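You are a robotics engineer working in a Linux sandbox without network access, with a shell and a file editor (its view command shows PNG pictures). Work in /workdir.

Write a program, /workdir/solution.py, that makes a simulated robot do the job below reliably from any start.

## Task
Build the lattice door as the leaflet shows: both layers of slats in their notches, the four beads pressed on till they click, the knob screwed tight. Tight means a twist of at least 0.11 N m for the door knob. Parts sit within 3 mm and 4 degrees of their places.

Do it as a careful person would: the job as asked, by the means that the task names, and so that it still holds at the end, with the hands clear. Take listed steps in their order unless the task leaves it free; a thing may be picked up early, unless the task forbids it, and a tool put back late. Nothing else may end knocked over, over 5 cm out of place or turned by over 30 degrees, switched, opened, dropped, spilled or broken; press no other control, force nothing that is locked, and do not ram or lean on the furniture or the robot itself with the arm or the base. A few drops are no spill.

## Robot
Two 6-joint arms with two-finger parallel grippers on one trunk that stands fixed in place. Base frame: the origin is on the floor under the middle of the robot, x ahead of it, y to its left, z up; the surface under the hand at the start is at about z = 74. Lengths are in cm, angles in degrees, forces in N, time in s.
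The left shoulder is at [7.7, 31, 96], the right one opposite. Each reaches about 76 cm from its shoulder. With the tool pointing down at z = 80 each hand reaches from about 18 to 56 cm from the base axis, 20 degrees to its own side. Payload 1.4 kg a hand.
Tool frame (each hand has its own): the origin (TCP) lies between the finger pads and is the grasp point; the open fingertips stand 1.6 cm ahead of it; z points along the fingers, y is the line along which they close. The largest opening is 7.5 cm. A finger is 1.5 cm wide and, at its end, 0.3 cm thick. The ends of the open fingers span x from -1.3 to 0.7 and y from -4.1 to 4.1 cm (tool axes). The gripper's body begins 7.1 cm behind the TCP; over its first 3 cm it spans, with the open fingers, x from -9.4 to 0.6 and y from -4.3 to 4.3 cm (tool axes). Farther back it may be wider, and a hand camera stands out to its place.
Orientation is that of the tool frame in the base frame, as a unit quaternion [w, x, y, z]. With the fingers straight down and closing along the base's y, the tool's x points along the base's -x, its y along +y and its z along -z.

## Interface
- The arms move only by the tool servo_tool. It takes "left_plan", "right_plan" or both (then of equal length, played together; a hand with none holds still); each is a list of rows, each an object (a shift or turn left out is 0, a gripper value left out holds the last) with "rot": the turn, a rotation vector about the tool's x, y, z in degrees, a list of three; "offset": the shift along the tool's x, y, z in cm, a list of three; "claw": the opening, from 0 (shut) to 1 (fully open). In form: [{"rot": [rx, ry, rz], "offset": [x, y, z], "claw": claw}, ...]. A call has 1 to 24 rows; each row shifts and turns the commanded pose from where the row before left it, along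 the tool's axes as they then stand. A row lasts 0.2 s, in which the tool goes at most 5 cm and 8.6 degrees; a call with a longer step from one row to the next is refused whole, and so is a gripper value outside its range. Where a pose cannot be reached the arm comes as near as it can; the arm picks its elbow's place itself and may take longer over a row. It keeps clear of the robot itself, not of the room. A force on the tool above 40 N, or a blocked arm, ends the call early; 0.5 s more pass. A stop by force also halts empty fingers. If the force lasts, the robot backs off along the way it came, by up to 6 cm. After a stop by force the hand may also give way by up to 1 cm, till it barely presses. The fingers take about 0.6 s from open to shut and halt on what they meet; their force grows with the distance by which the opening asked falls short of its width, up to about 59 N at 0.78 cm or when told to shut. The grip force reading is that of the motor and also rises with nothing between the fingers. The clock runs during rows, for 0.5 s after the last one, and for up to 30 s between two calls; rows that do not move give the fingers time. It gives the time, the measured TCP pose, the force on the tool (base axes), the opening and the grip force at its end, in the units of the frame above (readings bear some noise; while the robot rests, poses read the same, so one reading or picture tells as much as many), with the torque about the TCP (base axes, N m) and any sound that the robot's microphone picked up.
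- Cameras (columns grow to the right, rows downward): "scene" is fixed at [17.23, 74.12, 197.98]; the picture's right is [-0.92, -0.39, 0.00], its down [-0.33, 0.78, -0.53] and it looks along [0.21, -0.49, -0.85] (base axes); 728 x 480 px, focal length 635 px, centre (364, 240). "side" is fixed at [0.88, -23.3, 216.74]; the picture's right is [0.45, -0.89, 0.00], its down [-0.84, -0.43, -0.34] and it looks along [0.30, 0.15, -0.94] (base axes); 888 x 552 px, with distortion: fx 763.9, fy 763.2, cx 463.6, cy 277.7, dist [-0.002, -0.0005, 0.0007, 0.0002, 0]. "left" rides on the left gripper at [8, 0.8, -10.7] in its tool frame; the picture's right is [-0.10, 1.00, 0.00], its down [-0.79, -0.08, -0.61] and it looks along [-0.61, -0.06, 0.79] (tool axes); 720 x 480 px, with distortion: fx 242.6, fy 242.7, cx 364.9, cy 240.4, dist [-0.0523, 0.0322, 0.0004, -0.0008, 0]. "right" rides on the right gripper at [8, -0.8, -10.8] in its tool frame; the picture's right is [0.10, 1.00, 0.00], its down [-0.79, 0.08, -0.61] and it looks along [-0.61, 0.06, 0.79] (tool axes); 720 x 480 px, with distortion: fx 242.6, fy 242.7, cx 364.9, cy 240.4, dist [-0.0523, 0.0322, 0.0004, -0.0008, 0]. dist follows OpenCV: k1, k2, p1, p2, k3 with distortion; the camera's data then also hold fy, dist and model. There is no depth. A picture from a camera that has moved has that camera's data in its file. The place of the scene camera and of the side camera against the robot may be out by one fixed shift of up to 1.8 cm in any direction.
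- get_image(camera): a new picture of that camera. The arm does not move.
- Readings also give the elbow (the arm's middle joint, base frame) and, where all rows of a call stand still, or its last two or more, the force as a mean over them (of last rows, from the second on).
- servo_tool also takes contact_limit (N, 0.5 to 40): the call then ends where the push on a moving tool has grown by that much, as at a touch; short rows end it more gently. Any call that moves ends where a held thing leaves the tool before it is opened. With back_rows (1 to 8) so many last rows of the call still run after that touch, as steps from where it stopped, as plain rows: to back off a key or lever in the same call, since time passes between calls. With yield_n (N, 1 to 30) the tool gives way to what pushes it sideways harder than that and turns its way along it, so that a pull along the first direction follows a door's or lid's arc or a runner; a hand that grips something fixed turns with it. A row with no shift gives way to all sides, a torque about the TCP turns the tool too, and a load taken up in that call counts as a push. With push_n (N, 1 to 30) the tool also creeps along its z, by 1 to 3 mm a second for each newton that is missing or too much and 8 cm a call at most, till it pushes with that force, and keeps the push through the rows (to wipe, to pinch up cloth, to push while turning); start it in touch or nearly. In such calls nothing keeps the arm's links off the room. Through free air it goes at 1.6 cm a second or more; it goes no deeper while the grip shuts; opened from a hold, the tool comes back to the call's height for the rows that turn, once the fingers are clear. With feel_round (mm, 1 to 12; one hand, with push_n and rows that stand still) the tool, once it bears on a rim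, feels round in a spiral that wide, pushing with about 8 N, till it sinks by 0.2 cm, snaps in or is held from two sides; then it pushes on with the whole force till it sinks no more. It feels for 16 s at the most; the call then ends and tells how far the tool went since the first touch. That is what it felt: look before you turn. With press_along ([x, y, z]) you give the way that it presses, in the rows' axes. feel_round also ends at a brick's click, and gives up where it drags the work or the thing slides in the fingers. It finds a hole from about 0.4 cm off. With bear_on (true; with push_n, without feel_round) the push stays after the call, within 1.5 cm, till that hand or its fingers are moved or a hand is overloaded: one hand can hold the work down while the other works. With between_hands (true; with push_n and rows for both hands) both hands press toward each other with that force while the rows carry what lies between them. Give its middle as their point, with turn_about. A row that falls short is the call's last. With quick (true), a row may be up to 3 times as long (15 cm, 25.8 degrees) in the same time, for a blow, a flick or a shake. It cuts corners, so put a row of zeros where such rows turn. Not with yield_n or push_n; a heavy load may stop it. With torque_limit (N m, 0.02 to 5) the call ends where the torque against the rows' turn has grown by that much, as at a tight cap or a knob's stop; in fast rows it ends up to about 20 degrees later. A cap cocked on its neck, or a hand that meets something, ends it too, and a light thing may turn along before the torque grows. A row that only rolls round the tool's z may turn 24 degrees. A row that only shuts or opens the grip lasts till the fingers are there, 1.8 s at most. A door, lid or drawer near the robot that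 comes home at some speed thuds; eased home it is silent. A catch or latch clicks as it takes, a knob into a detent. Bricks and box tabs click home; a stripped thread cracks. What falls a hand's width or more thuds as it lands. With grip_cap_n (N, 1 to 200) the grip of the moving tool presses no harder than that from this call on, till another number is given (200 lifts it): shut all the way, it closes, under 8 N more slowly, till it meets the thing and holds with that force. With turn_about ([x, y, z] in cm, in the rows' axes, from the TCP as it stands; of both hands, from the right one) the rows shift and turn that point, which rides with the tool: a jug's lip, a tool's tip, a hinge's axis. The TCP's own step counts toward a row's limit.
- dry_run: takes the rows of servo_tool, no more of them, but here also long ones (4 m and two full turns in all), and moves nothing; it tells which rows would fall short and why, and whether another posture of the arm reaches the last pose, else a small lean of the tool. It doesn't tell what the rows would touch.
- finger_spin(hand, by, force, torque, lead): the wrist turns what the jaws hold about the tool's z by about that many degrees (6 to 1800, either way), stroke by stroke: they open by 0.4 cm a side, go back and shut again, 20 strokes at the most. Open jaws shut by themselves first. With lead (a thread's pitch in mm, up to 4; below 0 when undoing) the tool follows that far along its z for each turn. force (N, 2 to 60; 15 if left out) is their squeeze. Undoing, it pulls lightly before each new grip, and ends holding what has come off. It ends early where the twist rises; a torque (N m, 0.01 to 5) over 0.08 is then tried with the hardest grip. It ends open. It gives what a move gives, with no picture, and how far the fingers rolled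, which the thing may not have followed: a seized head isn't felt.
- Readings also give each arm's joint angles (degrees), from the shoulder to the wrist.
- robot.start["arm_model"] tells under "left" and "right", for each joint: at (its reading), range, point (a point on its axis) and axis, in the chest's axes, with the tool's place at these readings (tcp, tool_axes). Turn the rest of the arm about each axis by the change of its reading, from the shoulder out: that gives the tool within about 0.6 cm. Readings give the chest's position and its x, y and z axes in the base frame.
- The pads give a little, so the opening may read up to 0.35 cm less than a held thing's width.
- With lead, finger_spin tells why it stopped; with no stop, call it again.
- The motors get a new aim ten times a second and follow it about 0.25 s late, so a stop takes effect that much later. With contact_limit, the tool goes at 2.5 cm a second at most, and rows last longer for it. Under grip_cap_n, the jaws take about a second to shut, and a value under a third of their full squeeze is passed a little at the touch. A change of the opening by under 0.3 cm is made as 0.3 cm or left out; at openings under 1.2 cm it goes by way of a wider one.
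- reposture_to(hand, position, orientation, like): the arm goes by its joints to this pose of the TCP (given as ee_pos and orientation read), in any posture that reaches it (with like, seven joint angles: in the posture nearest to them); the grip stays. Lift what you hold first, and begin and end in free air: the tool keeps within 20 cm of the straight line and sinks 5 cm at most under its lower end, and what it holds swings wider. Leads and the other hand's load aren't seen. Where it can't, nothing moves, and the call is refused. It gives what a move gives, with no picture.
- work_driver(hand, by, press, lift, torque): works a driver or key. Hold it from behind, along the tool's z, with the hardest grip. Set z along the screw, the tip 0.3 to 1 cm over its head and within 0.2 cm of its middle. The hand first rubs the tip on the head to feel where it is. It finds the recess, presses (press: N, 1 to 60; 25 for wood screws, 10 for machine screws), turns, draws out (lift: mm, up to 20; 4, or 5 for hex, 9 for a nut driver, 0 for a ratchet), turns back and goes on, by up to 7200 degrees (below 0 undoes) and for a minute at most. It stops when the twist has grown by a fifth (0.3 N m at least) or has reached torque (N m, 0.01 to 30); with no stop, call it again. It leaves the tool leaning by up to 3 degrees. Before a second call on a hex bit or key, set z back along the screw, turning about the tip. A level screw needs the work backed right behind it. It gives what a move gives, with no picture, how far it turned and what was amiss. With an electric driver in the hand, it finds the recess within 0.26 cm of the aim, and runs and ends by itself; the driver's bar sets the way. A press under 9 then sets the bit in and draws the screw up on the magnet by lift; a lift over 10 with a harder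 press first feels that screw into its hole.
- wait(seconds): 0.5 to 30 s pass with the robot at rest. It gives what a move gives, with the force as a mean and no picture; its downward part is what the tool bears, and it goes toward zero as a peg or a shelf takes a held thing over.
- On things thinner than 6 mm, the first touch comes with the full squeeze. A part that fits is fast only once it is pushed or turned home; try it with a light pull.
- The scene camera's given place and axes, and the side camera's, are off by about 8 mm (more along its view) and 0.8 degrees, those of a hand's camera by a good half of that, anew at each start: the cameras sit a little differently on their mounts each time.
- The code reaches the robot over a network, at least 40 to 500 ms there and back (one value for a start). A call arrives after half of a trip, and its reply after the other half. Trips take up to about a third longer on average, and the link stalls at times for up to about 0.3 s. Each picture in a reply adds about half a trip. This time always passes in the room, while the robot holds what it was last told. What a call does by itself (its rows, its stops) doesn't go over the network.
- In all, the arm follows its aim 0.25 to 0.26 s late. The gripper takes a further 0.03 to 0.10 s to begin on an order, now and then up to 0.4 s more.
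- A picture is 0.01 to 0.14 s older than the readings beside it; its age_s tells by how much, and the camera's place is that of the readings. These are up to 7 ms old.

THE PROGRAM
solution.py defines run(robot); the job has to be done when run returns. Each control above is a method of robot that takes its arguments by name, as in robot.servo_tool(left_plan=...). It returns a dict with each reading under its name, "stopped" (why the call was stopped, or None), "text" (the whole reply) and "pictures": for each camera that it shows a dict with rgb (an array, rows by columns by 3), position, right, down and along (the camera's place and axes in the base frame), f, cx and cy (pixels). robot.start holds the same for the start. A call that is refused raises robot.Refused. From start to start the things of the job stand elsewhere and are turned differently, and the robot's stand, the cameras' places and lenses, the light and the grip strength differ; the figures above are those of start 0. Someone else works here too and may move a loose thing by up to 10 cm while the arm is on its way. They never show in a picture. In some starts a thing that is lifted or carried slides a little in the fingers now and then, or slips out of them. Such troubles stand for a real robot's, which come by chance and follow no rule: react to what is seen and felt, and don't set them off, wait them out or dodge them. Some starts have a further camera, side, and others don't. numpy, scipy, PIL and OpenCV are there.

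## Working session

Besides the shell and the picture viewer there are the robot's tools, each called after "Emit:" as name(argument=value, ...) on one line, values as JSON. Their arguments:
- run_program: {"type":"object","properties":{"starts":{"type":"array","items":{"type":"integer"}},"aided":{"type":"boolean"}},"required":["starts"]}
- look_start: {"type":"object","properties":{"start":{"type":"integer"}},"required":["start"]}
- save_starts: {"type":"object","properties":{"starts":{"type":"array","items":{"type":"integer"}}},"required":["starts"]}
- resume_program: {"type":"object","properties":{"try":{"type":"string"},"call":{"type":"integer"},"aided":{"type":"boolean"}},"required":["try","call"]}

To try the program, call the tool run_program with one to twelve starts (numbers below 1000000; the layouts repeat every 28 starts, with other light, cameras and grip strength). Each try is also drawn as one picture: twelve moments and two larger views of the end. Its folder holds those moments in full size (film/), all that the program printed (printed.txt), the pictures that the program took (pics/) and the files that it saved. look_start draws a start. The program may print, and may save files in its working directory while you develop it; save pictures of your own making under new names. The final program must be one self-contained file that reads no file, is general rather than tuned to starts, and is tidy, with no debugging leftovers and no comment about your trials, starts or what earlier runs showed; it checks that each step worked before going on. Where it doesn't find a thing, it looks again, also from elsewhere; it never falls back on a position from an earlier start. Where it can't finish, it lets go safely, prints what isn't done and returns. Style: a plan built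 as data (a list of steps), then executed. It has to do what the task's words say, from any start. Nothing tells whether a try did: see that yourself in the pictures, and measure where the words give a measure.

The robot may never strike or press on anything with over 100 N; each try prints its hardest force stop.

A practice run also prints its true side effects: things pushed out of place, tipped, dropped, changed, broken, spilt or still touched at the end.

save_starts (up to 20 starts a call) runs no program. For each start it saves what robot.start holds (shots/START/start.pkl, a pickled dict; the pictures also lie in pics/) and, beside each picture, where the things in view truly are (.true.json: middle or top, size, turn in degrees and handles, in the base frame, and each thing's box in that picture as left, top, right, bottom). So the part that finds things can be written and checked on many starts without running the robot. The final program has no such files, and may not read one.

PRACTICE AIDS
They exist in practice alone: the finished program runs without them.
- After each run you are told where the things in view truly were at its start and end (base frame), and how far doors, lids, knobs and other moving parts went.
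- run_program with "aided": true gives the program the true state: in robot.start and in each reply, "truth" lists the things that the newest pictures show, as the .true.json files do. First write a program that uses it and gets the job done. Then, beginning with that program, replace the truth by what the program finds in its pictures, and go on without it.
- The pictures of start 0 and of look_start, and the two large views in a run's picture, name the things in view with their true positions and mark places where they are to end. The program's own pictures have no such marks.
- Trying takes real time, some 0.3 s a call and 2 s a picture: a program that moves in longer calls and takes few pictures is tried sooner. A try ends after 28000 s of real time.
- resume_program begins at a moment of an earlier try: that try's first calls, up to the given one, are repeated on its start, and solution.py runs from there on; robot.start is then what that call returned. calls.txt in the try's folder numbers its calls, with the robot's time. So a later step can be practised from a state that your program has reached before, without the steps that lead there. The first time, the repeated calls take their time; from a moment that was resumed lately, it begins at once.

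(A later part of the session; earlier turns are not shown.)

```bash
cd /workdir; cat src/p4_table.py src/p5_reach.py
```

```text
# ---------------------------------------------------------------- the table and what lies on it

CELL = 0.25
MAP_X, MAP_Y = np.arange(8, 100, CELL), np.arange(-84, 84, CELL)
MAP_POINTS = vec(MAP_X[:, None], MAP_Y[None], TABLE + 0.45)


def mosaic(views, covered):
    """Redness and brightness of the table's plane from above, and where it was seen."""
    total, weight = np.zeros(MAP_POINTS.shape[:2] + (2,)), np.zeros(MAP_POINTS.shape[:2])
    for view in views:
        eye = view.camera[:3, 3]
        pixels, seen = view.in_sight(apply(inv(view.camera), MAP_POINTS), view.gripper_mask(6) | view.mask(covered, 2))
        sharpness = seen * ((eye[2] - TABLE) / norm(MAP_POINTS - eye, axis=-1) ** 3) ** 2
        sharpness *= np.where(MAP_Y * view.arm.side > -10, 1, 0.1)
        total += sharpness[..., None] * view.sample(view.colours, pixels)
        weight += sharpness
    seen = weight > 2e-10
    return total / np.maximum(weight, 1e-12)[..., None] * seen[..., None], seen


def cells(points):
    """The map's rows and columns under these points."""
    return (np.clip(((points[..., 0] - MAP_X[0]) / CELL).round().astype(int), 0, len(MAP_X) - 1),
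            np.clip(((points[..., 1] - MAP_Y[0]) / CELL).round().astype(int), 0, len(MAP_Y) - 1))


def footprint(points, margin=0.0):
    """The cells under a convex solid, widened by the margin."""
    covered = np.zeros(MAP_POINTS.shape[:2], np.uint8)
    cv2.fillConvexPoly(covered, cv2.convexHull(np.stack(cells(points)[::-1], -1).astype(np.int32)), 1)
    return distance_to(covered > 0) <= margin


def distance_to(region):
    return cv2.distanceTransform((~region).astype(np.uint8), cv2.DIST_L2, 5) * CELL


def blobs(region):
    count, labels = cv2.connectedComponents(region.astype(np.uint8), connectivity=4)
    areas = np.bincount(labels.ravel()) * CELL ** 2
    return [labels == i for i in range(1, count) if areas[i] > 2]


def best_bar(evidence, kinds, centre, reach):
    """The bar that covers most of the evidence (1 for, -1 against) near the centre, with its gain."""
    offsets = np.arange(-reach, reach, CELL)
    patch = vec(offsets[:, None], offsets[None], 0)
    best = (-np.inf,)
    for yaw in np.arange(0, 180, 1.5):
        turned = flat(*centre, TABLE, yaw)
        picture = evidence[cells(apply(turned, patch))]
        for kind in kinds:
            box = tuple(int(round(side / CELL)) for side in kind.size[1::-1])
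            gains = cv2.boxFilter(picture, -1, box, normalize=False, borderType=cv2.BORDER_CONSTANT) * CELL ** 2
            row, column = np.unravel_index(gains.argmax(), gains.shape)
            if gains[row, column] > best[0]:
                half_cell = [CELL / 2 * (side % 2 == 0) for side in box[::-1]]
                middle = offsets[row] - half_cell[0], offsets[column] - half_cell[1], 0
                best = gains[row, column], Part(kind, turned @ pose(middle))
    return best


class Part:
    """A loose part: x along it, the origin on its underside."""

    def __init__(self, kind, where):
        self.kind, self.pose = kind, where

    @property
    def solid(self):
        return apply(self.pose, corners(self.kind.size))


def level(m):
    """The pose flat on the table that is nearest to this one."""
    return flat(m[0, 3], m[1, 3], TABLE, yaw_of(m))


def locate_bar(view, kind, guess):
    """The slat or bead that lies on the table near the guess, or None."""
    edges, hidden, spread = partial(bar_edges, kind.size), view.gripper_mask(), (1, 1, 0.01, 0.02, 0.02, 3)
    fit = view.fit(edges, guess, spread, (16, 10, 6, 4), hidden, by_colour=True)
    fit = view.fit(edges, fit.pose, spread, (3, 2), hidden)
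    trace("bar fit", fit.score, len(fit.points), twist(inv(guess) @ fit.pose))
    return Part(kind, level(fit.pose)) if fit.score > 0.6 else None


def locate_knob(view, guess):
    """The knob, standing or lying, whose silhouette covers the brass near the guess best, or None."""
    zoom, to_camera, angles = 2, inv(view.camera), np.radians(np.arange(0, 360, 15))
    corner = view.project(apply(to_camera, raised(guess, 1.3)[:3, 3])) - 50
    window = corner + np.dstack(np.meshgrid(*[np.arange(0, 100, 1 / zoom)] * 2))
    brass = view.sample(np.clip(view.colours[..., 0] / 0.15 - 1, -1, 1) * ~view.gripper_mask(2), window)
    pieces = [np.vstack([vec(r * np.cos(angles), r * np.sin(angles), z) for z, r in piece]) for piece in KNOB_PROFILE]

    def silhouette(kind, x):
        where = to_camera @ guess @ flat(*x[:2], 0, 30 * x[2]) @ (LYING if kind == LYING_KNOB else np.eye(4))
        covered = np.zeros(brass.shape, np.uint8)
        for piece in pieces:
            outline = (view.project(apply(where, piece)) - corner) * zoom * 16
            cv2.fillConvexPoly(covered, cv2.convexHull(outline.astype(np.int32)), 1, shift=4)
        return covered

    fits = []
    for kind, turn in [(KNOB, 0)] + [(LYING_KNOB, turn) for turn in range(0, 12, 2)]:
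        simplex = np.vstack([np.zeros(3), 0.6 * np.eye(3)]) + (0, 0, turn)
        result = minimize(lambda x: -(silhouette(kind, x) * brass).sum(), simplex[0], method="Nelder-Mead",
                          options={"initial_simplex": simplex, "xatol": 0.01, "fatol": 2})
        fits.append((result.fun, kind, result.x * (1, 1, kind == LYING_KNOB)))
    _, kind, x = min(fits, key=lambda fit: fit[0])
    inside = silhouette(kind, x) > 0
    around = (cv2.dilate(inside.astype(np.uint8), np.ones((15, 15))) > 0) & ~inside
    contrast = brass[inside].sum() / (inside.sum() + 1) - brass[around].sum() / (around.sum() + 1)
    trace("knob fit", kind.name, x * (1, 1, 30), "contrast", float(contrast), [int(-f[0]) for f in fits])
    return Part(kind, guess @ flat(*x[:2], 0, 30 * x[2])) if contrast > 1 else None


def locate(view, kind, guess):
    return locate_knob(view, guess) if kind in KNOBS else locate_bar(view, kind, guess)


def opened(region, width):
    """The region without all that is narrower than the width."""
    kernel = np.ones((int(width / CELL) | 1,) * 2)
    return cv2.morphologyEx(region.astype(np.uint8), cv2.MORPH_OPEN, kernel) > 0


def find_parts(redness, seen, top):
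    """The slats, the beads and the knob that a mosaic shows on the table's top."""
    def surrounded(solid):
        beside = footprint(solid, 1.5) & ~footprint(solid, 0.7) & seen
        return (abs(redness[beside]) < 0.2).sum() / (beside.sum() + 1)

    parts, knobs = [], []
    for blob in blobs((redness > 0.27) & top):
        points = MAP_POINTS[blob]
        centre, reach = points[:, :2].mean(0), norm(np.ptp(points, axis=0)) / 2 + 3
        if reach < 6.5 and surrounded(points) > 0.6:
            knobs.append((np.maximum(redness[blob] - 0.27, 0).sum(), Part(LYING_KNOB, flat(*centre, TABLE, 0))))
        rest = distance_to(blob) < 0.6
        while 6.5 < reach < 30 and rest.sum() * CELL ** 2 > 14:
            evidence = np.where(rest, np.clip(redness / 0.27 - 1, -1, 1), -1.0 * seen).astype(np.float32)
            _, part = best_bar(evidence, SLATS + BEADS, centre, reach)
            dark = np.percentile(redness[footprint(part.solid)], 75) > 0.72
            gain, part = best_bar(evidence, BEADS if dark else SLATS, centre, reach)
            if gain < 0.55 * np.prod(part.kind.size[:2]) or surrounded(part.solid) < 0.3:
                break
            trace("found", part.kind.name, part.pose[:2, 3], yaw_of(part.pose), "gain", gain / np.prod(part.kind.size[:2]), "red", float(np.percentile(redness[footprint(part.solid)], 75)), "free", surrounded(part.solid))
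            parts.append(part)
            rest &= ~footprint(part.solid, 0.5)
    trace("knobs", [(round(float(a), 1), k.pose[:2, 3]) for a, k in knobs])
    return parts + [knob for size, knob in sorted(knobs, key=lambda pair: -pair[0])[:1] if size > 3]


class Table:
    """What a survey shows: the top, the loose parts on it and the tall things to keep off."""

    def __init__(self, views, door):
        colours, seen = mosaic(views, [door.solid])
        bare = seen & (abs(colours[..., 0]) < 0.13) & (colours[..., 1] < 0.45)
        wide = [blob for blob in blobs(opened(bare, 4)) if blob.sum() * CELL ** 2 > 200]
        self.top = footprint(MAP_POINTS[np.any(wide, axis=0)])
        self.to_edge = distance_to(~self.top)
        self.parts = [part for part in find_parts(colours[..., 0], seen, self.to_edge > 0.5)
                      if self.to_edge[cells(part.pose[:3, 3])] > 1.6]
        for part in self.parts:
            if part.kind in KNOBS:
                nearest = sorted(views, key=lambda view: norm(view.camera[:3, 3] - part.pose[:3, 3]))
                found = next(filter(None, (locate_knob(view, part.pose) for view in nearest if view.shows(part.solid))), part)
                part.kind, part.pose = found.kind, found.pose
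        known = [bare, ~self.top, footprint(door.solid, 3)] + [footprint(part.solid, 1.5) for part in self.parts]
        self.to_tall = distance_to(opened(~np.any(known, axis=0), 4))
# ---------------------------------------------------------------- reach

CARRY = 7.0
PARK = {side: hand_pose(28, 45 * side, 95, 20 * side) for side in (1, -1)}
# Points of the hand in tool axes: those that can meet the room, with their radii ...
HAND = np.array([(-9.4, 4.3, -5.4), (-9.4, -4.3, -5.4), (0.6, 4.6, -5.4), (0.6, -4.6, -5.4), (8, 0, -10.7)])
HAND_RADII = np.array([0.3, 0.3, 0.3, 0.3, 3.0])
# ... and those that the robot keeps off its own plate, whose upper front corner follows.
GUARDED = np.array([(-9.2, 4.3, -2.7), (-9.2, -4.3, -2.7), (0.6, 4.6, -2.7), (0.6, -4.6, -2.7), (8, 0, -10.7), (0, 0, TIP)])
PLATE = np.array([15.4, 43.5, 83.5])


def spine(kind):
    """Points along the underside of a part."""
    return vec(np.linspace(-0.5, 0.5, 9) * kind.size[0], 0, 0)


def to_plate(points):
    return norm(np.maximum(abs(points) - PLATE, 0), axis=-1).min(-1)


def lifting(solid):
    """The shifts that lift a part off the table, first out from under the robot's plate."""
    near = solid[abs(solid[:, 1]) < PLATE[1] + 8, 0].min(initial=100)
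    outward = max(PLATE[0] + 4 - near, 0)
    return pose([(0, 0, 1.6), (outward, 0, 1.8), (outward, 0, CARRY)])


def azimuth_of(side, points):
    offsets = points - shoulder(side)
    return np.degrees(np.arctan2(offsets[..., 1], offsets[..., 0]))


class Reach:
    """Tells how much room a hand has at its poses, and finds ways between them."""

    def __init__(self, door, table):
        self.door, self.table = door, table
        if table:
            knobs = [footprint(part.solid, 2.5) for part in table.parts if part.kind in KNOBS]
            self.to_high = distance_to(np.any(knobs + [footprint(door.solid)], axis=0))
            self.to_low = distance_to(np.any([footprint(thing.solid) for thing in table.parts + [door]], axis=0))

    def room(self, arm, tools, load=None):
        """The least margin in cm to the arm's limits, the robot and the things around; load is in tool axes."""
        q, slack = arm.joints_for(tools)
        hand = apply(tools, HAND)
        margins = [slack - 0.8, (np.minimum(q - JOINT_LOW, JOINT_HIGH - q).min(-1) - 4) / 3,
                   to_plate(apply(forward(arm.side, q), GUARDED)) - 3.2,
                   norm((hand[..., -1, :] - shoulder(arm.side))[..., :2], axis=-1) - 9.5]
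        if self.table:
            under = cells(hand)
            floor = np.select([self.to_high[under] < HAND_RADII + 1, self.to_low[under] < HAND_RADII + 4], [PIN_TOP + 0.2, 1.3], 0.6)
            margins.append(3 * (hand[..., 2] - HAND_RADII - TABLE - floor).min(-1))
            margins.append((self.table.to_tall[under] - HAND_RADII - 1.5).min(-1))
            if load is not None:
                load = apply(tools, load)
                margins += [to_plate(load) - 2.8, self.table.to_tall[cells(load)].min(-1) - 2]
        return np.min(margins, axis=0)

    def way(self, arm, start, end, load=None):
        """Poses that swing the hand round its shoulder from start to end, bulging where that needs room."""
        def polar(tool):
            x, y, z = tool[:3, 3] - shoulder(arm.side)
            azimuth, yaw = azimuth_of(arm.side, tool[:3, 3]), np.degrees(np.arctan2(-tool[0, 1], tool[1, 1]))
            tilt = twist(inv(flat(0, 0, 0, yaw)) @ tool @ inv(DOWN))[3:]
            return np.array([np.hypot(x, y), azimuth, z, wrap(yaw - azimuth), *tilt])

        first, last = polar(start), polar(end)
        count = int(max(norm(end[:3, 3] - start[:3, 3]) / 3.2, norm(last[3:] - first[3:]) / 6)) + 2
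        share = np.arange(1, count + 1) / count
        outward, upward = grid(np.arange(-14, 15, 2), [0, 3, 6, 10])
        bulge = np.minimum(1.3 * np.sin(np.pi * share), 1)
        radius, azimuth, z, yaw, *tilt = (first + share[:, None] * (last - first)).T
        ways = (pose(shoulder(arm.side)) @ flat(0, 0, 0, azimuth)
                @ flat(radius + outward[:, None] * bulge, 0, z + upward[:, None] * bulge, yaw) @ pose(turn=vec(*tilt)) @ DOWN)
        lack = np.maximum(0.5 - self.room(arm, ways, load)[:, :-1], 0)
        best = np.argmin(20 * lack.max(1) + 5 * lack.mean(1) + 0.1 * (abs(outward) + upward))
        if lack[best].max() > 0.5: trace("way", count, outward[best], upward[best], "LACK", lack[best].max())
        return ways[best]


def strain(room):
    """The cost of working with so little room."""
    return np.where(room >= 0, 2 / (np.maximum(room, 0) + 0.6), np.inf)


# ---------------------------------------------------------------- choosing grasps

HALF_TURNS = flat(0, 0, 0, [0, 180])
GRIP_PLAY = 1.1
# A way to take a part, which lies at origin; a bar has its +x end on the camera's side of the hand.
# It goes on either to its place, turned by turn, or to the spot: a Part that tells how to set it down.
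Grasp = namedtuple("Grasp", "cost arm part origin tool turn spot")
# A stroke of the shut fingertips over the table.
Drag = namedtuple("Drag", "cost arm tool shift")


def symmetries(kind):
    return {KNOB: flat(0, 0, 0, np.arange(0, 360, 15)), LYING_KNOB: HALF_TURNS[:1]}.get(kind, HALF_TURNS)


def grasps(kind):
    """Tool poses in a part's axes, where along it the fingertips are, and their costs."""
    if kind == KNOB:
        return hand_pose(0, 0, [3.15], 180), np.zeros(1), np.zeros(1)
    if kind == LYING_KNOB:
        yaw, lean = grid([0, 180], np.arange(-42, 55, 4))
        return hand_pose(0.8, 0, 1.25, yaw, lean) @ pose((0.1, 0, -0.8)), np.zeros(len(yaw)), abs(lean) / 40
    inset, lean = grid(np.arange(1.5, kind.size[0] - 1.4, 0.8), np.arange(-15, 46, 5))
    along = kind.size[0] / 2 - inset
    tools = hand_pose(along + 1.2 * np.sin(np.radians(lean)), 0, 1.72, 180, lean)
    return tools, along, abs(lean - 8) / 15 + abs(inset - 7) / 3


def rests(kind):
    """The ways to set a part down: each the kind that it then is, with its axes in the present ones."""
    return [(kind, np.eye(4))] + [(KNOB, LYING)] * (kind == LYING_KNOB)


def tilted(place, back=0.0, aside=0.0, up=0.0, rise=0.0):
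    """A bar in its seat's axes: the near end drawn back, aside and up, the far end higher still by rise."""
    length = place.kind.size[0]
    return pose((length / 2 - back, aside, up), (0, np.degrees(rise / length), 0)) @ pose((-length / 2, 0, 0))


def stages(place):
    """The poses, in its seat's axes, that a part passes on its way in."""
    passed = [np.eye(4), pose((0, 0, CARRY - place.pose[2, 3]))]
    if place.kind == KNOB:
        return passed + list(flat(0, 0, 0, [-50, 50]))
    return passed + [tilted(place, back=1, rise=1.8)] * (place.kind in SLATS)


def cheapest(options):
    return min((option for option in options if np.isfinite(option.cost)), key=lambda option: option.cost, default=None)


class Chooser:
    """Weighs the ways to take parts from the table and to bring them to their places."""

    def __init__(self, arms, reach):
        self.arms, self.reach, self.door, self.table = arms, reach, reach.door, reach.table

    def others(self, part, *reserved):
        """The distance to everything else that lies on the table, and to the reserved solids."""
        solids = [self.door.solid, *reserved] + [other.solid for other in self.table.parts if other is not part]
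        return distance_to(np.any([footprint(solid) for solid in solids], axis=0))

    def taking(self, arm, kind, origins, tools, others):
        """The costs of these grasps on a part that lies at these origins."""
        poses = origins[..., None, :, :] @ tools
        room = np.minimum(self.reach.room(arm, poses), self.reach.room(arm, raised(poses, CARRY)))
        fingers = vec(*grid([-1.2, 0.5], np.array([-1, 1]) * (kind.size[1] + GRIP_PLAY + 0.5) / 2, 0.8))
        gap = others[cells(apply(poses, fingers))].min(-1)
        return strain(room) + np.where(gap > 0.2, 5 * np.maximum(1 - gap, 0), np.inf)

    def placing(self, arm, place, door=None):
        """The costs of a part's grasps at a place, for each way round."""
        tools, along, costs = grasps(place.kind)
        seats = ((self.door.pose if door is None else door) @ place.pose @ symmetries(place.kind))[:, None]
        room = np.min([self.reach.room(arm, seats @ stage @ tools) for stage in stages(place)], axis=0)
        fits = (abs(along) <= place.leeway) & (place.kind.size[0] / 2 - along < 9)
        return np.where(fits, costs + 2 * strain(room), np.inf)

    def serving(self, arm, kind, place):
        """The costs of a part's grasps for its next move toward the place, if it has one."""
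        tools, _, costs = grasps(kind)
        if place is None:
            return costs
        if kind == place.kind:
            return self.placing(arm, place).min(0)
        upright = raised(inv(LYING) @ tools, TABLE)
        clear = np.minimum(*[(apply(poses, HAND)[..., 2] - HAND_RADII).min(-1) for poses in (upright, raised(tools, TABLE))])
        return 10 + strain(3 * (clear - TABLE - 0.6))

    def direct(self, part, place, others):
        """The cheapest grasp that brings a part straight to a place, or None."""
        tools, origins, options = grasps(part.kind)[0], part.pose @ symmetries(part.kind), []
        for arm in self.arms if part.kind == place.kind else []:
            total = self.taking(arm, part.kind, origins, tools, others)[:, None] + self.placing(arm, place)
            end, turn, index = np.unravel_index(total.argmin(), total.shape)
            options.append(Grasp(total.min(), arm, part, origins[end], tools[index], symmetries(part.kind)[turn], None))
        return cheapest(options)

    def spots(self, kind, place, others):
        """Free spots for a part from which it can go on toward the place, and their costs."""
        spots = flat(*grid(np.arange(22, 60, 2.5), np.arange(-55, 56, 2.5), [TABLE], np.arange(0, 360, 22.5)))
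        free = np.min([others, self.table.to_edge, self.table.to_tall - 2], axis=0)
        gap = free[cells(apply(spots, spine(kind)))].min(-1) - kind.size[1] / 2
        chosen = (gap > 1.6) & (to_plate(apply(spots, spine(kind))) > 4)
        spots, gap, onward = spots[chosen], gap[chosen], []
        for arm in self.arms:
            serving = self.serving(arm, kind, place)
            for index in np.argsort(serving)[:12:3]:
                onward.append(serving[index] + self.taking(arm, kind, spots, grasps(kind)[0][index][None], others)[:, 0])
        costs = np.min(onward, axis=0) + 6 / np.minimum(gap, 6)
        return spots[np.isfinite(costs)], costs[np.isfinite(costs)]

    def putting(self, arm, kind, tool, spots, costs, others):
        """The cheapest of these spots to set down a part that is held by this grasp, and its cost."""
        if not len(spots):
            return np.inf, None
        costs = costs + self.taking(arm, kind, spots, tool[None], others)[:, 0]
        return costs.min(), Part(kind, spots[costs.argmin()])

    def transfer(self, part, place, *reserved):
        """The cheapest grasp that brings a part to a spot from which it can go on, or None."""
        tools, _, costs = grasps(part.kind)
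        origins, others, options = part.pose @ symmetries(part.kind), self.others(part, *reserved), []
        takings = [self.taking(arm, part.kind, origins, tools, self.others(part)) + costs for arm in self.arms]
        for kind, axes in rests(part.kind) if np.isfinite(takings).any() else []:
            spots = self.spots(kind, place, others)
            for arm, taking in zip(self.arms, takings):
                if kind != part.kind:
                    taking = taking + self.serving(arm, part.kind, KNOB_PLACE) - 10
                for end, index in zip(*np.unravel_index(np.argsort(taking, axis=None)[:12], taking.shape)):
                    if np.isfinite(taking[end, index]):
                        cost, spot = self.putting(arm, kind, inv(axes) @ tools[index], *spots, others)
                        options.append(Grasp(taking[end, index] + cost, arm, part, origins[end], tools[index], None, spot))
        return cheapest(options)

    def part_for(self, place):
        """The part for a place, leaving fit parts for the other open places of its kind."""
        places = [place] + [other for other in PLACES if other.kind == place.kind and other not in self.door.filled + [place]]
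        parts = [part for part in self.table.parts if place.kind in (part.kind, rests(part.kind)[-1][0])]
        if not parts:
            raise Trouble(f"no {place.kind.name} is to be seen")
        costs = np.zeros((len(places), len(parts)))
        for column, part in enumerate(parts):
            others = self.others(part)
            detour = 40 + norm(part.pose[:2, 3]) / 10
            costs[:, column] = [grasp.cost if grasp else detour for grasp in (self.direct(part, other, others) for other in places)]
        costs[0] *= 1.1
        trace("costs", costs[0])
        return parts[linear_sum_assignment(costs[:len(parts)])[1][0]]

    def dragging(self, arm, tips, shift, most_tilt):
        """The cheapest way to set the shut fingertips on one of these points and to move them by the shift."""
        index, tilt, roll = grid(range(len(tips)), np.arange(-min(most_tilt, 24), most_tilt + 1, 4), np.arange(-105, 106, 15))
        tools = hand_pose(*tips[index].T, azimuth_of(arm.side, tips[index]), tilt) @ pose((0, 0, -TIP), vec(0, 0, roll))
        room = np.min([self.reach.room(arm, pose(way) @ raised(tools, up)) for way in (0 * shift, shift) for up in (0, CARRY)], axis=0)
        costs = strain(room) + abs(tilt) / 12 + abs(roll) / 90 + 2 * np.maximum(-tools[:, :3, 0] @ unit(shift), 0)
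        return Drag(costs.min(), arm, tools[costs.argmin()], shift)

    def raking(self, part):
        """The best stroke that draws a part to where a hand can take it, or None."""
        direction, length = grid(np.radians(np.arange(0, 360, 15)), [5, 9, 13])
        shifts = vec(length * np.cos(direction), length * np.sin(direction), 0)
        line = apply(part.pose, spine(part.kind))
        swept = line + shifts[:, None] * np.array([0.4, 0.7, 1])[:, None, None, None]
        free = np.min([self.others(part), self.table.to_edge, self.table.to_tall - 2], axis=0)
        crowding = np.maximum(3 - free[cells(swept)], 0).max(-1).mean(0)
        inset = np.clip(spine(part.kind)[:, 0], 1.2 - part.kind.size[0] / 2, part.kind.size[0] / 2 - 1.2)
        tips, options = apply(part.pose, vec(inset, 0, part.kind.size[2])), []
        for arm in self.arms:
            costs = 3 * crowding + norm(part.pose[:2, 3] + shifts[:, :2] - (40, 28 * arm.side), axis=1) / 2
            drag = self.dragging(arm, tips, shifts[costs.argmin()], 64)
            options.append(drag._replace(cost=drag.cost + costs.min()))
        return cheapest(options)
```

```bash
cd /workdir; cat src/p6_job.py src/p7_steps.py
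```

```text
# ---------------------------------------------------------------- looking and handling

# Where the left hand looks from in a survey: x, y, z, yaw, lean. The right hand mirrors it.
SURVEY = [(28, 45, 95, 20, 0), (42, 50, 102, 20, 30), (42, 24, 102, -8, 30),
          (28, 22, 95, -15, 0), (28, 4, 95, -25, 0), (38, 4, 101, -20, 22)]
# Close looks at the door for the calibration: distance short of its middle, z, yaw, lean, bank.
CLOSE_LOOKS = [(4, 86, 0, 20, 0), (10, 86, 60, 0, 0), (8, 88, 0, 10, 20), (10, 86, -60, 0, 0), (8, 88, 0, 10, -20), (10, 84, 0, 0, 0)]

# What a hand holds: the part's kind and its pose in tool axes.
Load = namedtuple("Load", "kind pose")


def squared(held):
    """A part's pose in tool axes once the pads have squared it up between them."""
    across = held[:3, 1] * np.sign(held[1, 1])
    return pose(held[:3, 3] * [1, 0, 1], np.degrees(np.cross(across, (0, 1, 0)))) @ pose(-held[:3, 3]) @ held


def end_score(fit, kind):
    """The share of a bar's +x end that its fit found."""
    return fit.matched[fit.points[:, 0] > kind.size[0] / 2 - 0.01].sum() / 10


class Bench:
    """The arms, and what they have found out about the door and the table."""

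    def __init__(self, robot):
        self.arms = [Arm(robot, name) for name in ("left", "right")]
        self.door, self.table = Door(), None

    @property
    def reach(self):
        return Reach(self.door, self.table)

    @property
    def chooser(self):
        return Chooser(self.arms, self.reach)

    def swing(self, arm, goal, **options):
        load = arm.held and apply(arm.held.pose, spine(arm.held.kind))
        arm.move(self.reach.way(arm, arm.goal, goal, load), speed=4.5, **options)
        arm.recover_aim()

    def park(self, arm):
        if norm(twist(inv(arm.goal) @ PARK[arm.side])[:3]) > 4:
            self.swing(arm, PARK[arm.side])

    def travel(self, arm, goal, **options):
        """Takes a hand through free air to the goal, with the other one out of its way."""
        self.park(next(other for other in self.arms if other is not arm))
        self.swing(arm, goal, **options)

    def look_from(self, arm, goal, **options):
        self.travel(arm, goal, **options)
        return View(arm)

    def look_round(self, arm):
        return [self.look_from(arm, hand_pose(x, y * arm.side, z, yaw * arm.side, lean), opening=MAX_OPENING)
                for x, y, z, yaw, lean in SURVEY]

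    def facing_door(self, arm, short, z, yaw, lean, bank):
        """A pose on the line from the shoulder to the door's middle, short of it and within easy reach."""
        middle = self.door.pose[:3, 3]
        radius = min(norm((middle - shoulder(arm.side))[:2]) - short, 52 if lean > 15 else 46)
        return flat(*shoulder(arm.side)[:2], 0, azimuth_of(arm.side, middle)) @ hand_pose(radius, 0, z, yaw, lean, bank)

    def get_bearings(self):
        """Finds the door, calibrates both arms on it and surveys the table."""
        sightings, fingers, wide, close = [], [], [], []
        self.door.pose = None
        for arm in self.arms:
            arm.errors = USUAL_ERRORS

        def sight(view, fit):
            if is_door(fit) and len(fit.points) > 200:
                sightings.append((view.arm, view.q, inv(view.camera) @ fit.pose))
                self.door.pose, misfits = calibrate(self.arms, sightings, fingers, self.door.pose)
                trace("sight", fit.score, len(fit.points), "misfit", misfits.mean(), misfits.max())
                if misfits.max() > 0.6 or norm(view.arm.errors[16:]) > 0.9:
                    raise Trouble("the door frame has moved")

        for arm in self.arms:
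            views = self.look_round(arm)
            fingers += [(arm, tip) for tip in map(locate_fingers, views) if tip is not None]
            view, fit = self.search_door(views[-3:])
            sight(view, fit)
            for look in CLOSE_LOOKS:
                close.append(self.look_from(arm, self.facing_door(arm, *look)))
                sight(close[-1], self.door.fit(close[-1], self.door.pose))
            for other in views[2:]:
                if other is not view:
                    sight(other, self.door.fit(other, self.door.pose))
            if sum(seer is arm for seer, _, _ in sightings) < 5:
                raise Trouble("the door frame is not seen well enough")
            wide += views
        self.door.pose = max(self.door.pose @ HALF_TURNS, key=lambda way: sum(self.door.stud_sign(view, way) for view in close))
        self.table = Table(wide, self.door)
        trace("door", self.door.pose[:2, 3], yaw_of(self.door.pose), [arm.errors for arm in self.arms])

    def search_door(self, views):
        """Finds the door in these pictures. Returns the one that shows it best, and the fit."""
        view, fit = max(((view, self.door.search(view)) for view in views), key=lambda pair: pair[1].matched.sum())
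        turned = fit.pose @ flat(0, 0, 0, [0, 90, 180, 270])
        if self.door.pose is not None:
            turned = turned[[abs(yaw_of(inv(self.door.pose) @ turned)).argmin()]]
        fit = max((self.door.fit(view, guess) for guess in turned), key=lambda fit: fit.score)
        trace("door search", fit.score, len(fit.points), fit.pose[:3, 3], yaw_of(fit.pose))
        if not is_door(fit):
            raise Trouble("the door frame is not to be seen")
        self.door.pose = level(fit.pose)
        return view, fit

    def survey(self):
        """Looks over the whole table again."""
        left, right = (self.look_round(arm) for arm in self.arms)
        self.search_door(left[-2:] + right[-2:])
        self.table = Table(left + right, self.door)

    def see_door(self, view):
        """The door's pose as this arm meets it here."""
        held = view.arm.held
        covered = [apply(view.tool @ held.pose, corners(held.kind.size))] if held else []
        fit = self.door.fit(view, self.door.pose, covered)
        trace("door fit", fit.score, len(fit.points), twist(inv(self.door.pose) @ fit.pose))
        if not is_door(fit):
            raise Trouble("the door frame is not where it was")
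        self.door.pose = level(fit.pose)
        return fit.pose

    def see_load(self, view):
        """Measures how a bar lies in the fingers, where it may have slid."""
        arm = view.arm
        kind, held = arm.held
        fit_bar = partial(view.fit, partial(bar_edges, kind.size), hidden=view.body_mask(0), pivot=inv(held)[:3, 3])
        guess, loose = view.tool @ held, (0.6, 0.03, 0.4, 0.1, 6, 0.4)
        steady = fit_bar(guess, (0.4, 0.03, 0.02, 0.1, 0.2, 0.4), (5, 3, 2))
        slid = [fit_bar(start, loose, (8, 5, 3, 2)) for start in (guess, fit_bar(guess, loose, (24, 14, 8), by_colour=True).pose)]
        fit = max([steady._replace(score=steady.score + 0.12)] + [fit for fit in slid if fit.score > 0.7],
                  key=lambda fit: fit.score + 0.2 * end_score(fit, kind))
        trace("load fit", *[np.r_[f.score, end_score(f, kind), twist(inv(guess) @ f.pose)[[0, 2, 4]]] for f in [steady] + slid], "SLID" * (fit.pose is not steady.pose))
        arm.held = Load(kind, inv(view.tool) @ fit.pose)

    def sight_part(self, arm, part, origin, goal, opening):
        """Looks at a part from above the goal. Returns how far it is from where it was thought to be."""
        found = locate(self.look_from(arm, raised(goal, CARRY), opening=opening), part.kind, origin)
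        if not found:
            raise Trouble(f"the {part.kind.name} is not where it was")
        part.kind, part.pose = found.kind, found.pose
        return found.pose @ inv(origin)

    def take(self, grasp):
        """Takes a part from the table. Returns False if it lies otherwise than the grasp expects."""
        arm, part, kind = grasp.arm, grasp.part, grasp.part.kind
        goal = grasp.origin @ grasp.tool
        change = self.sight_part(arm, part, grasp.origin, goal, kind.size[1] + GRIP_PLAY)
        if part.kind != kind or abs(yaw_of(change)) > 12 or self.reach.room(arm, change @ goal) < -0.6:
            return False
        arm.move([raised(change @ goal, 1.5)], speed=2.5, rest=0)
        arm.move([change @ goal], speed=0.8)
        self.table.parts.remove(part)
        self.grip(arm, kind, part.pose)
        arm.move(lifting(part.solid) @ change @ goal, speed=2.5)
        if kind not in KNOBS:
            self.see_load(View(arm))
        return True

    def grip(self, arm, kind, where):
        held = squared(inv(arm.tool) @ where)
        arm.grip(0)
        if abs(arm.width + 0.15 - kind.size[1]) > 0.3:
            arm.grip(max(arm.width, kind.size[1]) + GRIP_PLAY)
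            raise Trouble(f"the fingers missed the {kind.name}")
        arm.held = Load(kind, held)

    def release(self, arm):
        kind, arm.held = arm.held.kind, None
        arm.grip(kind.size[1] + GRIP_PLAY)

    def rise(self, arm):
        arm.move([raised(arm.goal, max(TABLE + CARRY + 1.7 - arm.goal[2, 3], 0))], speed=2)

    def put_down(self, arm, spot):
        axes = dict(rests(arm.held.kind))[spot.kind]
        goal = spot.pose @ inv(arm.held.pose @ axes)
        self.travel(arm, raised(goal, CARRY))
        arm.move([raised(goal, 1)], speed=2, rest=0)
        arm.move([raised(goal, -0.25)], speed=0.4)
        self.table.parts.append(spot)
        self.release(arm)
        self.rise(arm)

    def drag(self, arm, start, shift, push=0.0):
        """Sets the shut fingertips down at start, push cm deeper than that, and moves them by the shift."""
        arm.move([raised(start, 1)], speed=2, rest=0)
        arm.move([raised(start, -push)], speed=0.5)
        arm.move([pose(shift) @ raised(start, -push)], speed=0.8, rest=2)
        arm.move([pose(-0.6 * unit(shift) * (not push)) @ arm.tool], speed=1)
        self.rise(arm)

    def rake(self, part):
        """Draws a part that no hand can take over the table, with the fingertips on its top."""
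        drag = self.chooser.raking(part)
        if not drag:
            raise Trouble(f"the {part.kind.name} is out of reach")
        trace("RAKE", drag.arm.name, drag.cost, drag.tool[:3, 3], drag.tool[:3, 2], drag.shift)
        change = self.sight_part(drag.arm, part, part.pose, drag.tool, 0)
        start = pose(apply(change, drag.tool[:3, 3] + TIP * drag.tool[:3, 2]) - drag.tool[:3, 3] - TIP * drag.tool[:3, 2]) @ drag.tool
        self.drag(drag.arm, start, drag.shift, push=1.2)
        self.survey()

    def fetch(self, place):
        """Gets the part for a place into a hand that can bring it there. Returns the grasp."""
        for _ in range(8):
            chooser = self.chooser
            part = chooser.part_for(place)
            grasp = chooser.direct(part, place, chooser.others(part)) or chooser.transfer(part, place)
            trace("=====", place.name, place.pose[:2, 3], part.kind.name, part.pose[:2, 3], *([grasp.cost, grasp.arm.name, twist(grasp.tool @ pose(turn=(180, 0, 0)))] if grasp else []), *(["SPOT", grasp.spot.kind.name, grasp.spot.pose[:2, 3], yaw_of(grasp.spot.pose)] if grasp and grasp.spot else []))
            if not grasp:
                self.rake(part)
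            elif self.take(grasp):
                if not grasp.spot:
                    return grasp
                self.put_down(grasp.arm, grasp.spot)
        raise Trouble(f"no hand can bring a {place.kind.name} to its place")

    def regain(self):
        """After trouble: lifts the hands, sets down what they still hold and looks over the table."""
        for arm in self.arms:
            arm.follow([])
            if arm.held and abs(arm.width + 0.15 - arm.held.kind.size[1]) > 0.4:
                self.release(arm)
            arm.lose_aim() if norm(twist(inv(arm.aim) @ arm.reading)[:3]) > 8 else None
            self.rise(arm)
            if arm.held:
                chooser, kind = self.chooser, arm.held.kind
                others = chooser.others(None)
                _, spot = chooser.putting(arm, kind, inv(arm.held.pose), *chooser.spots(kind, None, others), others)
                self.put_down(arm, spot)
        if self.table:
            self.survey()


# ---------------------------------------------------------------- the steps

class Seat:
    """A place as one arm meets it with a part in its fingers."""

    def __init__(self, bench, place, grasp):
        self.bench, self.place, self.arm, self.turn = bench, place, grasp.arm, grasp.turn
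        self.door = bench.door.pose

    @property
    def pose(self):
        return self.door @ self.place.pose @ self.turn

    def goal(self, **how):
        return self.pose @ tilted(self.place, **how) @ inv(self.arm.held.pose)

    def offset(self):
        """The held part's pose in the seat's axes, as the readings give it."""
        return inv(self.pose) @ self.arm.tool @ self.arm.held.pose

    def hover(self, up, **how):
        """Brings the part to this height over the seat, and measures there both the part and the door."""
        self.bench.travel(self.arm, self.goal(up=CARRY - self.place.pose[2, 3], **how))
        self.arm.move([self.goal(up=up, **how)], speed=2)
        view = View(self.arm)
        if self.place.kind != KNOB:
            self.bench.see_load(view)
        self.door = self.bench.see_door(view)

    def feel_in(self, sunk):
        """Lowers the part and rubs it in growing circles till it has sunk to this height. Returns the tool's pose there."""
        over = self.goal()
        self.arm.move([raised(over, 1.3)], speed=0.4)
        trace("over", twist(self.offset()))
        self.arm.move([raised(over, -0.4)], speed=0.3, rest=2)
        angles = np.radians(np.arange(0, 361, 30))
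        for radius in (0.25, 0.45, 0.65, 0.85, 1.1, None):
            trace("feel", radius, twist(self.offset()))
            if self.offset()[2, 3] < sunk:
                return pose(self.arm.tool[:3, 3] - over[:3, 3]) @ over
            if radius:
                circle = np.vstack([radius * vec(np.cos(angles), np.sin(angles), 0), np.zeros(3)])
                self.arm.move(pose(circle) @ raised(over, -0.4), speed=0.3)
        raise Trouble(f"the {self.place.name} does not find its place")

    def is_filled(self):
        """Looks from aside whether both halves of a bar's top lie where they should."""
        arm, size = self.arm, self.place.kind.size
        above = self.pose @ pose((0, 0, 8))
        x, y, z = above[:3, 3]
        back, turn, lean = grid([0, 4, 8], [55, 90, 125, -55, -90, -125], [0, 15, 30])
        tools = hand_pose(x, y, z, yaw_of(above) + turn, lean) @ pose(vec(back, 0, 0))
        away = norm(twist(inv(arm.goal) @ tools)[:, 3:], axis=1)
        costs = strain(self.bench.reach.room(arm, tools)) + away / 40 + lean / 20 + abs(back - 4) / 6
        view = self.bench.look_from(arm, tools[costs.argmin()], opening=MAX_OPENING)
        self.door = self.bench.see_door(view)
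        fit = view.fit(partial(bar_edges, size, outline_only=False), self.pose, (0.08, 0.06, 0.03, 0.3, 0.1, 0.2), (3, 2), view.gripper_mask())
        halves = [fit.matched[fit.points[:, 0] * end > size[0] / 6] for end in (1, -1)]
        trace("CHECK", [(len(half), round(float(half.mean()), 2)) for half in halves if len(half)], twist(inv(self.pose) @ fit.pose))
        return all(half.sum() >= 0.3 * len(half) for half in halves)


def lay_slat(bench, place):
    """Slides a slat's near end into its notch, then lets the far end drop into the other."""
    seat = Seat(bench, place, bench.fetch(place))
    arm, width, depth = seat.arm, place.kind.size[1], FRAME_TOP - place.pose[2, 3]
    back, outward = (3.3, 0) if place.kind == LONG_SLAT else (0.95, seat.turn[1, 1])
    ready = dict(back=back, aside=-0.3 * outward, rise=1.6)
    for _ in range(3):
        seat.hover(depth + 1.0, **ready)
        arm.move([seat.goal(up=depth + 0.4, **ready), seat.goal(up=depth - 0.85, **ready)], speed=0.5)
        trace("near end", twist(pose((-place.kind.size[0] / 2, 0, 0)) @ seat.offset() @ pose((place.kind.size[0] / 2, 0, 0))))
        arm.move([seat.goal(back=way, aside=0.3 * outward, up=depth - 0.85, rise=1.6) for way in (back, -0.5)], speed=0.5)
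        rest = seat.goal(back=-0.4, up=-0.1, rise=depth - 0.3)
        arm.move([rest], speed=0.4)
        trace("near end", twist(pose((-place.kind.size[0] / 2, 0, 0)) @ seat.offset() @ pose((place.kind.size[0] / 2, 0, 0))))
        lying, arm.held = arm.tool @ arm.held.pose, None
        arm.grip(width + 0.35)
        arm.move([rest @ pose((0, side, 0)) for side in (0.45, -0.45, 0)], speed=0.25)
        arm.grip(width + GRIP_PLAY)
        bench.rise(arm)
        filled = seat.is_filled()
        truth(bench, arm, place)
        if filled:
            return bench.door.add(place)
        bench.travel(arm, raised(rest, CARRY - 1), opening=width + GRIP_PLAY)
        arm.move([rest], speed=1)
        bench.grip(arm, place.kind, lying)
        bench.rise(arm)
    raise Trouble(f"the {place.name} does not drop into its notches")


def press_bead(bench, place):
    """Lowers a bead over its two pins and presses it till it clicks."""
    seat = Seat(bench, place, bench.fetch(place))
    arm = seat.arm
    seat.hover(1.6)
    over = seat.feel_in(0.45)
    clicked = False
    for depth in range(2, 11):
        arm.move([raised(over, -depth)], speed=0.5, rest=2)
        force = arm.reply[arm.name + "_ft_force"]
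        trace("press", depth, apply(seat.offset(), [(PIN_OFFSET, 0, 0), (-PIN_OFFSET, 0, 0)]).ravel(), force)
        clicked |= arm.heard("snap", "click")
        if force[2] > (23 if clicked else 31):
            break
    arm.move([over], speed=1.5)
    if not clicked:
        raise Trouble(f"the {place.name} does not click")
    bench.release(arm)
    bench.rise(arm)
    seat.is_filled()
    truth(bench, arm, place)
    bench.door.add(place)


STROKE, TIGHT_TWIST, TURNING_GRIP = 45, 0.24, 48


def screw_knob(bench, place):
    """Sets the knob on its stud and turns it, stroke by stroke, till it is tight."""
    seat = Seat(bench, place, bench.fetch(place))
    arm = seat.arm
    seat.hover(2)
    beside = seat.door @ pose((STUD[0], 3, FRAME_TOP)) @ seat.turn @ inv(arm.held.pose)
    arm.move([raised(beside, 1.8), raised(beside, -0.9)], speed=0.5, rest=2)
    frame_top = seat.offset()[2, 3]
    trace("frame top", frame_top)
    arm.move([raised(beside, 2), seat.goal(up=2)], speed=1)
    over = seat.feel_in(frame_top + 0.72)
    truth(bench, arm, place)
    arm.held = None

    def arc(start, end, depth):
        return raised(over, -depth) @ flat(0, 0, 0, np.linspace(start, end, 13)[1:])

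    arm.move(arc(0, STROKE, 0.8))
    tight = 0
    for _ in range(45):
        arm.grip(KNOB.size[1] + 0.9)
        arm.move(arc(STROKE, -STROKE, 0.3))
        arm.follow([], opening=0, grip_cap_n=TURNING_GRIP)
        if abs(arm.width + 0.15 - KNOB.size[1]) > 0.3:
            raise Trouble("the knob has left its stud")
        arm.move(arc(-STROKE, STROKE, 0.8))
        against = arm.reply[arm.name + "_ft_torque"][2]
        trace("stroke", _, against, twist(seat.pose @ inv(seat.pose) @ inv(over) @ arm.tool)[:3])
        tight = tight + 1 if against > TIGHT_TWIST else 0
        if tight == 2:
            break
    arm.follow([], opening=KNOB.size[1] + 2, grip_cap_n=200)
    bench.rise(arm)
    if tight < 2:
        raise Trouble("the knob does not get tight")
    View(arm)
    truth(bench, arm, place)
    bench.door.add(place)


def shove_door(bench, shift):
    """Clears the door's way, then moves it with shut fingers: from its window while that is empty."""
    door = bench.door
    way = np.vstack([door.solid, door.solid + shift * (1 + 2 / norm(shift))])
    for part in list(bench.table.parts):
        if (footprint(way, 1) & footprint(part.solid)).any():
            trace("IN THE WAY", part.kind.name, part.pose[:2, 3])
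            grasp = bench.chooser.transfer(part, None, way)
            if not grasp:
                return bench.rake(part)
            if not bench.take(grasp):
                return None
            bench.put_down(grasp.arm, grasp.spot)
    face = -FRAME_SIZE / 2 if door.filled else WINDOW / 2
    tip = door.pose[:3, 3] + (face - 2.8) * unit(shift) + (0, 0, 0.6)
    drag = cheapest(bench.chooser.dragging(arm, tip[None], shift * (1 + 3.5 / norm(shift)), 16) for arm in bench.arms)
    if not drag:
        raise Trouble("no hand can move the door frame")
    trace("SHOVE", shift, drag.arm.name, drag.cost, drag.tool[:3, 0], drag.tool[:3, 2])
    bench.see_door(bench.look_from(drag.arm, raised(drag.tool, CARRY), opening=0))
    bench.drag(drag.arm, drag.tool, drag.shift)
    return bench.survey()


def draw_door_near(bench):
    """Draws the frame toward the robot, so that the hands reach all its places."""
    for _ in range(5):
        where = bench.door.pose
        edge = MAP_X[bench.table.top[:, cells(where[:3, 3])[1]].argmax()]
        excess = where[0, 3] - max(edge + 13.5, 41)
        if excess < 3:
            return
        shove_door(bench, -excess * bench.door.axis_toward((1, 0, 0)))


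def turn_stud_near(bench):
    """Shifts the door sideways till a hand can turn the knob on its stud."""
    for _ in range(5):
        chooser, where = bench.chooser, bench.door.pose
        lengths = np.arange(-26, 27, 2)
        shifts = lengths[:, None] * bench.door.axis_toward((0, 1, 0))
        costs = np.array([min(chooser.placing(arm, KNOB_PLACE, pose(shift) @ where).min() for arm in bench.arms) for shift in shifts])
        trace("stud costs", costs)
        if np.isfinite(costs[lengths == 0]):
            return
        shove_door(bench, shifts[np.argmin(costs + abs(lengths) / 5)])
```

```bash
cd /workdir; cat exp/e13.py; cat exp/e12.py; cat tools/off.py tools/t7.py tools/t20.py; ls runs; ls runs/023_start0
```

```text
def run(robot):
    bench = Bench(Counted(robot))
    try:
        bench.get_bearings()
        checkpoint(bench,0)
        draw_door_near(bench)
        checkpoint(bench,1)
        p=max(bench.table.parts,key=lambda p:p.pose[0,3])
        bench.rake(p)
        checkpoint(bench,2)
    except Exception:
        trace(traceback.format_exc());print(traceback.format_exc()[-300:])
def run(robot):
    b = Bench(Counted(robot));restore(b,'/workdir/runs/019_start11/cp_1.pkl');a=b.arms[0]
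    g=a.goal;a.aim=pickle.load(open('/workdir/runs/021_start11/cp_2.pkl','rb'))['aims'][0]
    def T():
        View(a);truth(b,a,KNOB_PLACE)
    def tq():
        F=np.array(a.reply['left_ft_force']);M=np.array(a.reply['left_ft_torque']);R=a.reading[:3,:3]
        return np.r_[R[:,2]@M,R[:,2]@(M+np.cross(R[:,0]*.0442,F)),F,twist(inv(a.aim)@a.reading)[5]]
    def at(roll,d):return raised(g,-d)@pose(turn=(0,0,roll))
    def arc(r0,r1,d):return [at(r,d) for r in np.linspace(r0,r1,int(abs(r1-r0)/7.4)+2)[1:]]
    last=45
    for k in range(6):
        a.grip(3.3);a.move(arc(last,-45,.9));a.grip(0);t0=tq()
        for last in range(-30,46,15):
            r=a.follow(arc(last-15,last,1.4),rest=2)
            trace('STROKE',k,last,tq(),r,remark(a.reply))
            if k>0:T()
            if tq()[0]<-.6:return
import glob,pickle,json,sys,time
for f in sorted(glob.glob('/workdir/src/p*.py')): exec(compile(open(f).read(),f,'exec'))
np.set_printoptions(precision=2,suppress=True,linewidth=220)
def trace(*a):print(*[('%.2f'%x if isinstance(x,float) else x) for x in a])
def keep(v):pass
class FakeArm(Arm):
    def __init__(s,name):
        s.name=name;s.side=1 if name=='left' else -1;s.errors=USUAL_ERRORS;s.held=None
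class U(pickle.Unpickler):
    def find_class(s,m,n):
        if m in('<run_path>','__main__'):return globals()[n]
        return super().find_class(m,n)
def load(run,only=None,own=False):
    arms={h:FakeArm(h) for h in('left','right')}
    files=sorted([f for f in glob.glob(run+'/pics/*.png') if not f.split('/')[-1].startswith('000')],key=lambda f:int(f.split('/')[-1].split('_')[0]))
    n=sum(1 for l in open(run+'/log.txt') if l.startswith('view '));files=files[-n:]
    out=[];f=open(run+'/views.pkl','rb')
    for p in files:
        try:d=U(f).load()
        except EOFError:break
        if only and d['number'] not in only: continue
        v=View.__new__(View);v.__dict__.update(d);v.rgb=cv2.imread(p)[...,::-1].copy();v.file=p
        if own: v.arm=FakeArm(d['name']);v.arm.errors=d['errors']
        else: v.arm=arms[d['name']]
        out.append(v)
    return list(arms.values()),out
def things(n): return json.load(open(f'/workdir/shots/{n%28}/pics/000_scene.true.json'))['things']
def true_door(n):
    t=things(n)[0];return flat(*t['centre'][:2],74,t['yaw'])@pose((-.35,0,0))
def show(v,sc=2): return cv2.resize(v.rgb[...,::-1],None,fx=sc,fy=sc,interpolation=cv2.INTER_CUBIC)
def dots(im,v,P,col=(255,255,0),sc=2):
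    Pc=apply(inv(v.camera),np.reshape(P,(-1,3)))
    for u in v.project(Pc[(Pc[:,2]>.4*norm(Pc,axis=1))]): cv2.circle(im,tuple(((u+.5)*sc*16-8).astype(int)),12,col,-1,cv2.LINE_AA,4)
    return im
def drawfit(im,v,f,sc=2):
    P=apply(f.pose,f.points);dots(im,v,P[f.matched],(255,255,0),sc);return dots(im,v,P[~f.matched],(255,0,255),sc)
exec(open('tools/off.py').read())
run=sys.argv[1];nums=list(map(int,sys.argv[2].split(',')))
arms,V=load(run,nums,own=True);ims=[]
for v in V:
    im=v.rgb[...,::-1].copy()
    if v.held:
        k,h=v.held;P=bar_edges(k[1],inv(v.tool@h)[:3]@v.camera[:,3])[0]
        dots(im,v,apply(v.tool@h,P[::3]),sc=1)
    cv2.putText(im,str(v.number),(5,20),0,.7,(0,255,255),2);ims.append(im)
while len(ims)%2:ims.append(ims[0]*0)
cv2.imwrite('v/a.png',np.vstack([np.hstack(ims[i:i+2]) for i in range(0,len(ims),2)]))
exec(open('tools/off.py').read())
def world(n):
    d=pickle.load(open(f'v/table{n}.pkl','rb'));arms=[FakeArm(h) for h in('left','right')]
    for a,e in zip(arms,d['errors']):a.errors=e
    D=Door();D.pose=d['door'];T=Table.__new__(Table);T.__dict__.update(d['table']);T.parts=[Part(Kind(*k),p) for k,p in d['parts']]
    return arms,D,T
if __name__=='__main__':
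  arms,D,T=world(0);T.parts=[];T.to_tall[:]=99
  for y in(-15,-5,5):
    for x in(34,38,42,45,48,52,56):
        D.pose=flat(x,y,74,-90);c=Chooser(arms,Reach(D,T))
        print(x,y,' '.join(''.join('-' if not np.isfinite(v) else str(min(9,int(v))) for v in(c.placing(a,p).min() for a in arms)) for p in PLACES))
002_start1
004_start10
005_start15
005_start27
006_start15
007_start8
008_start15
009_start15
010_start0
010_start10
010_start12
010_start15
010_start22
010_start25
010_start26
010_start27
010_start3
010_start5
010_start6
010_start7
011_start15
012_start15
013_start15
014_start15
015_start15
016_start15
017_start15
018_start11
019_start11
020_start11
021_start11
022_start11
023_start0
calls.txt
cp_0.pkl
cp_1.pkl
cp_2.pkl
film
film.png
log.txt
pics
printed.txt
solution.py
views.pkl
```

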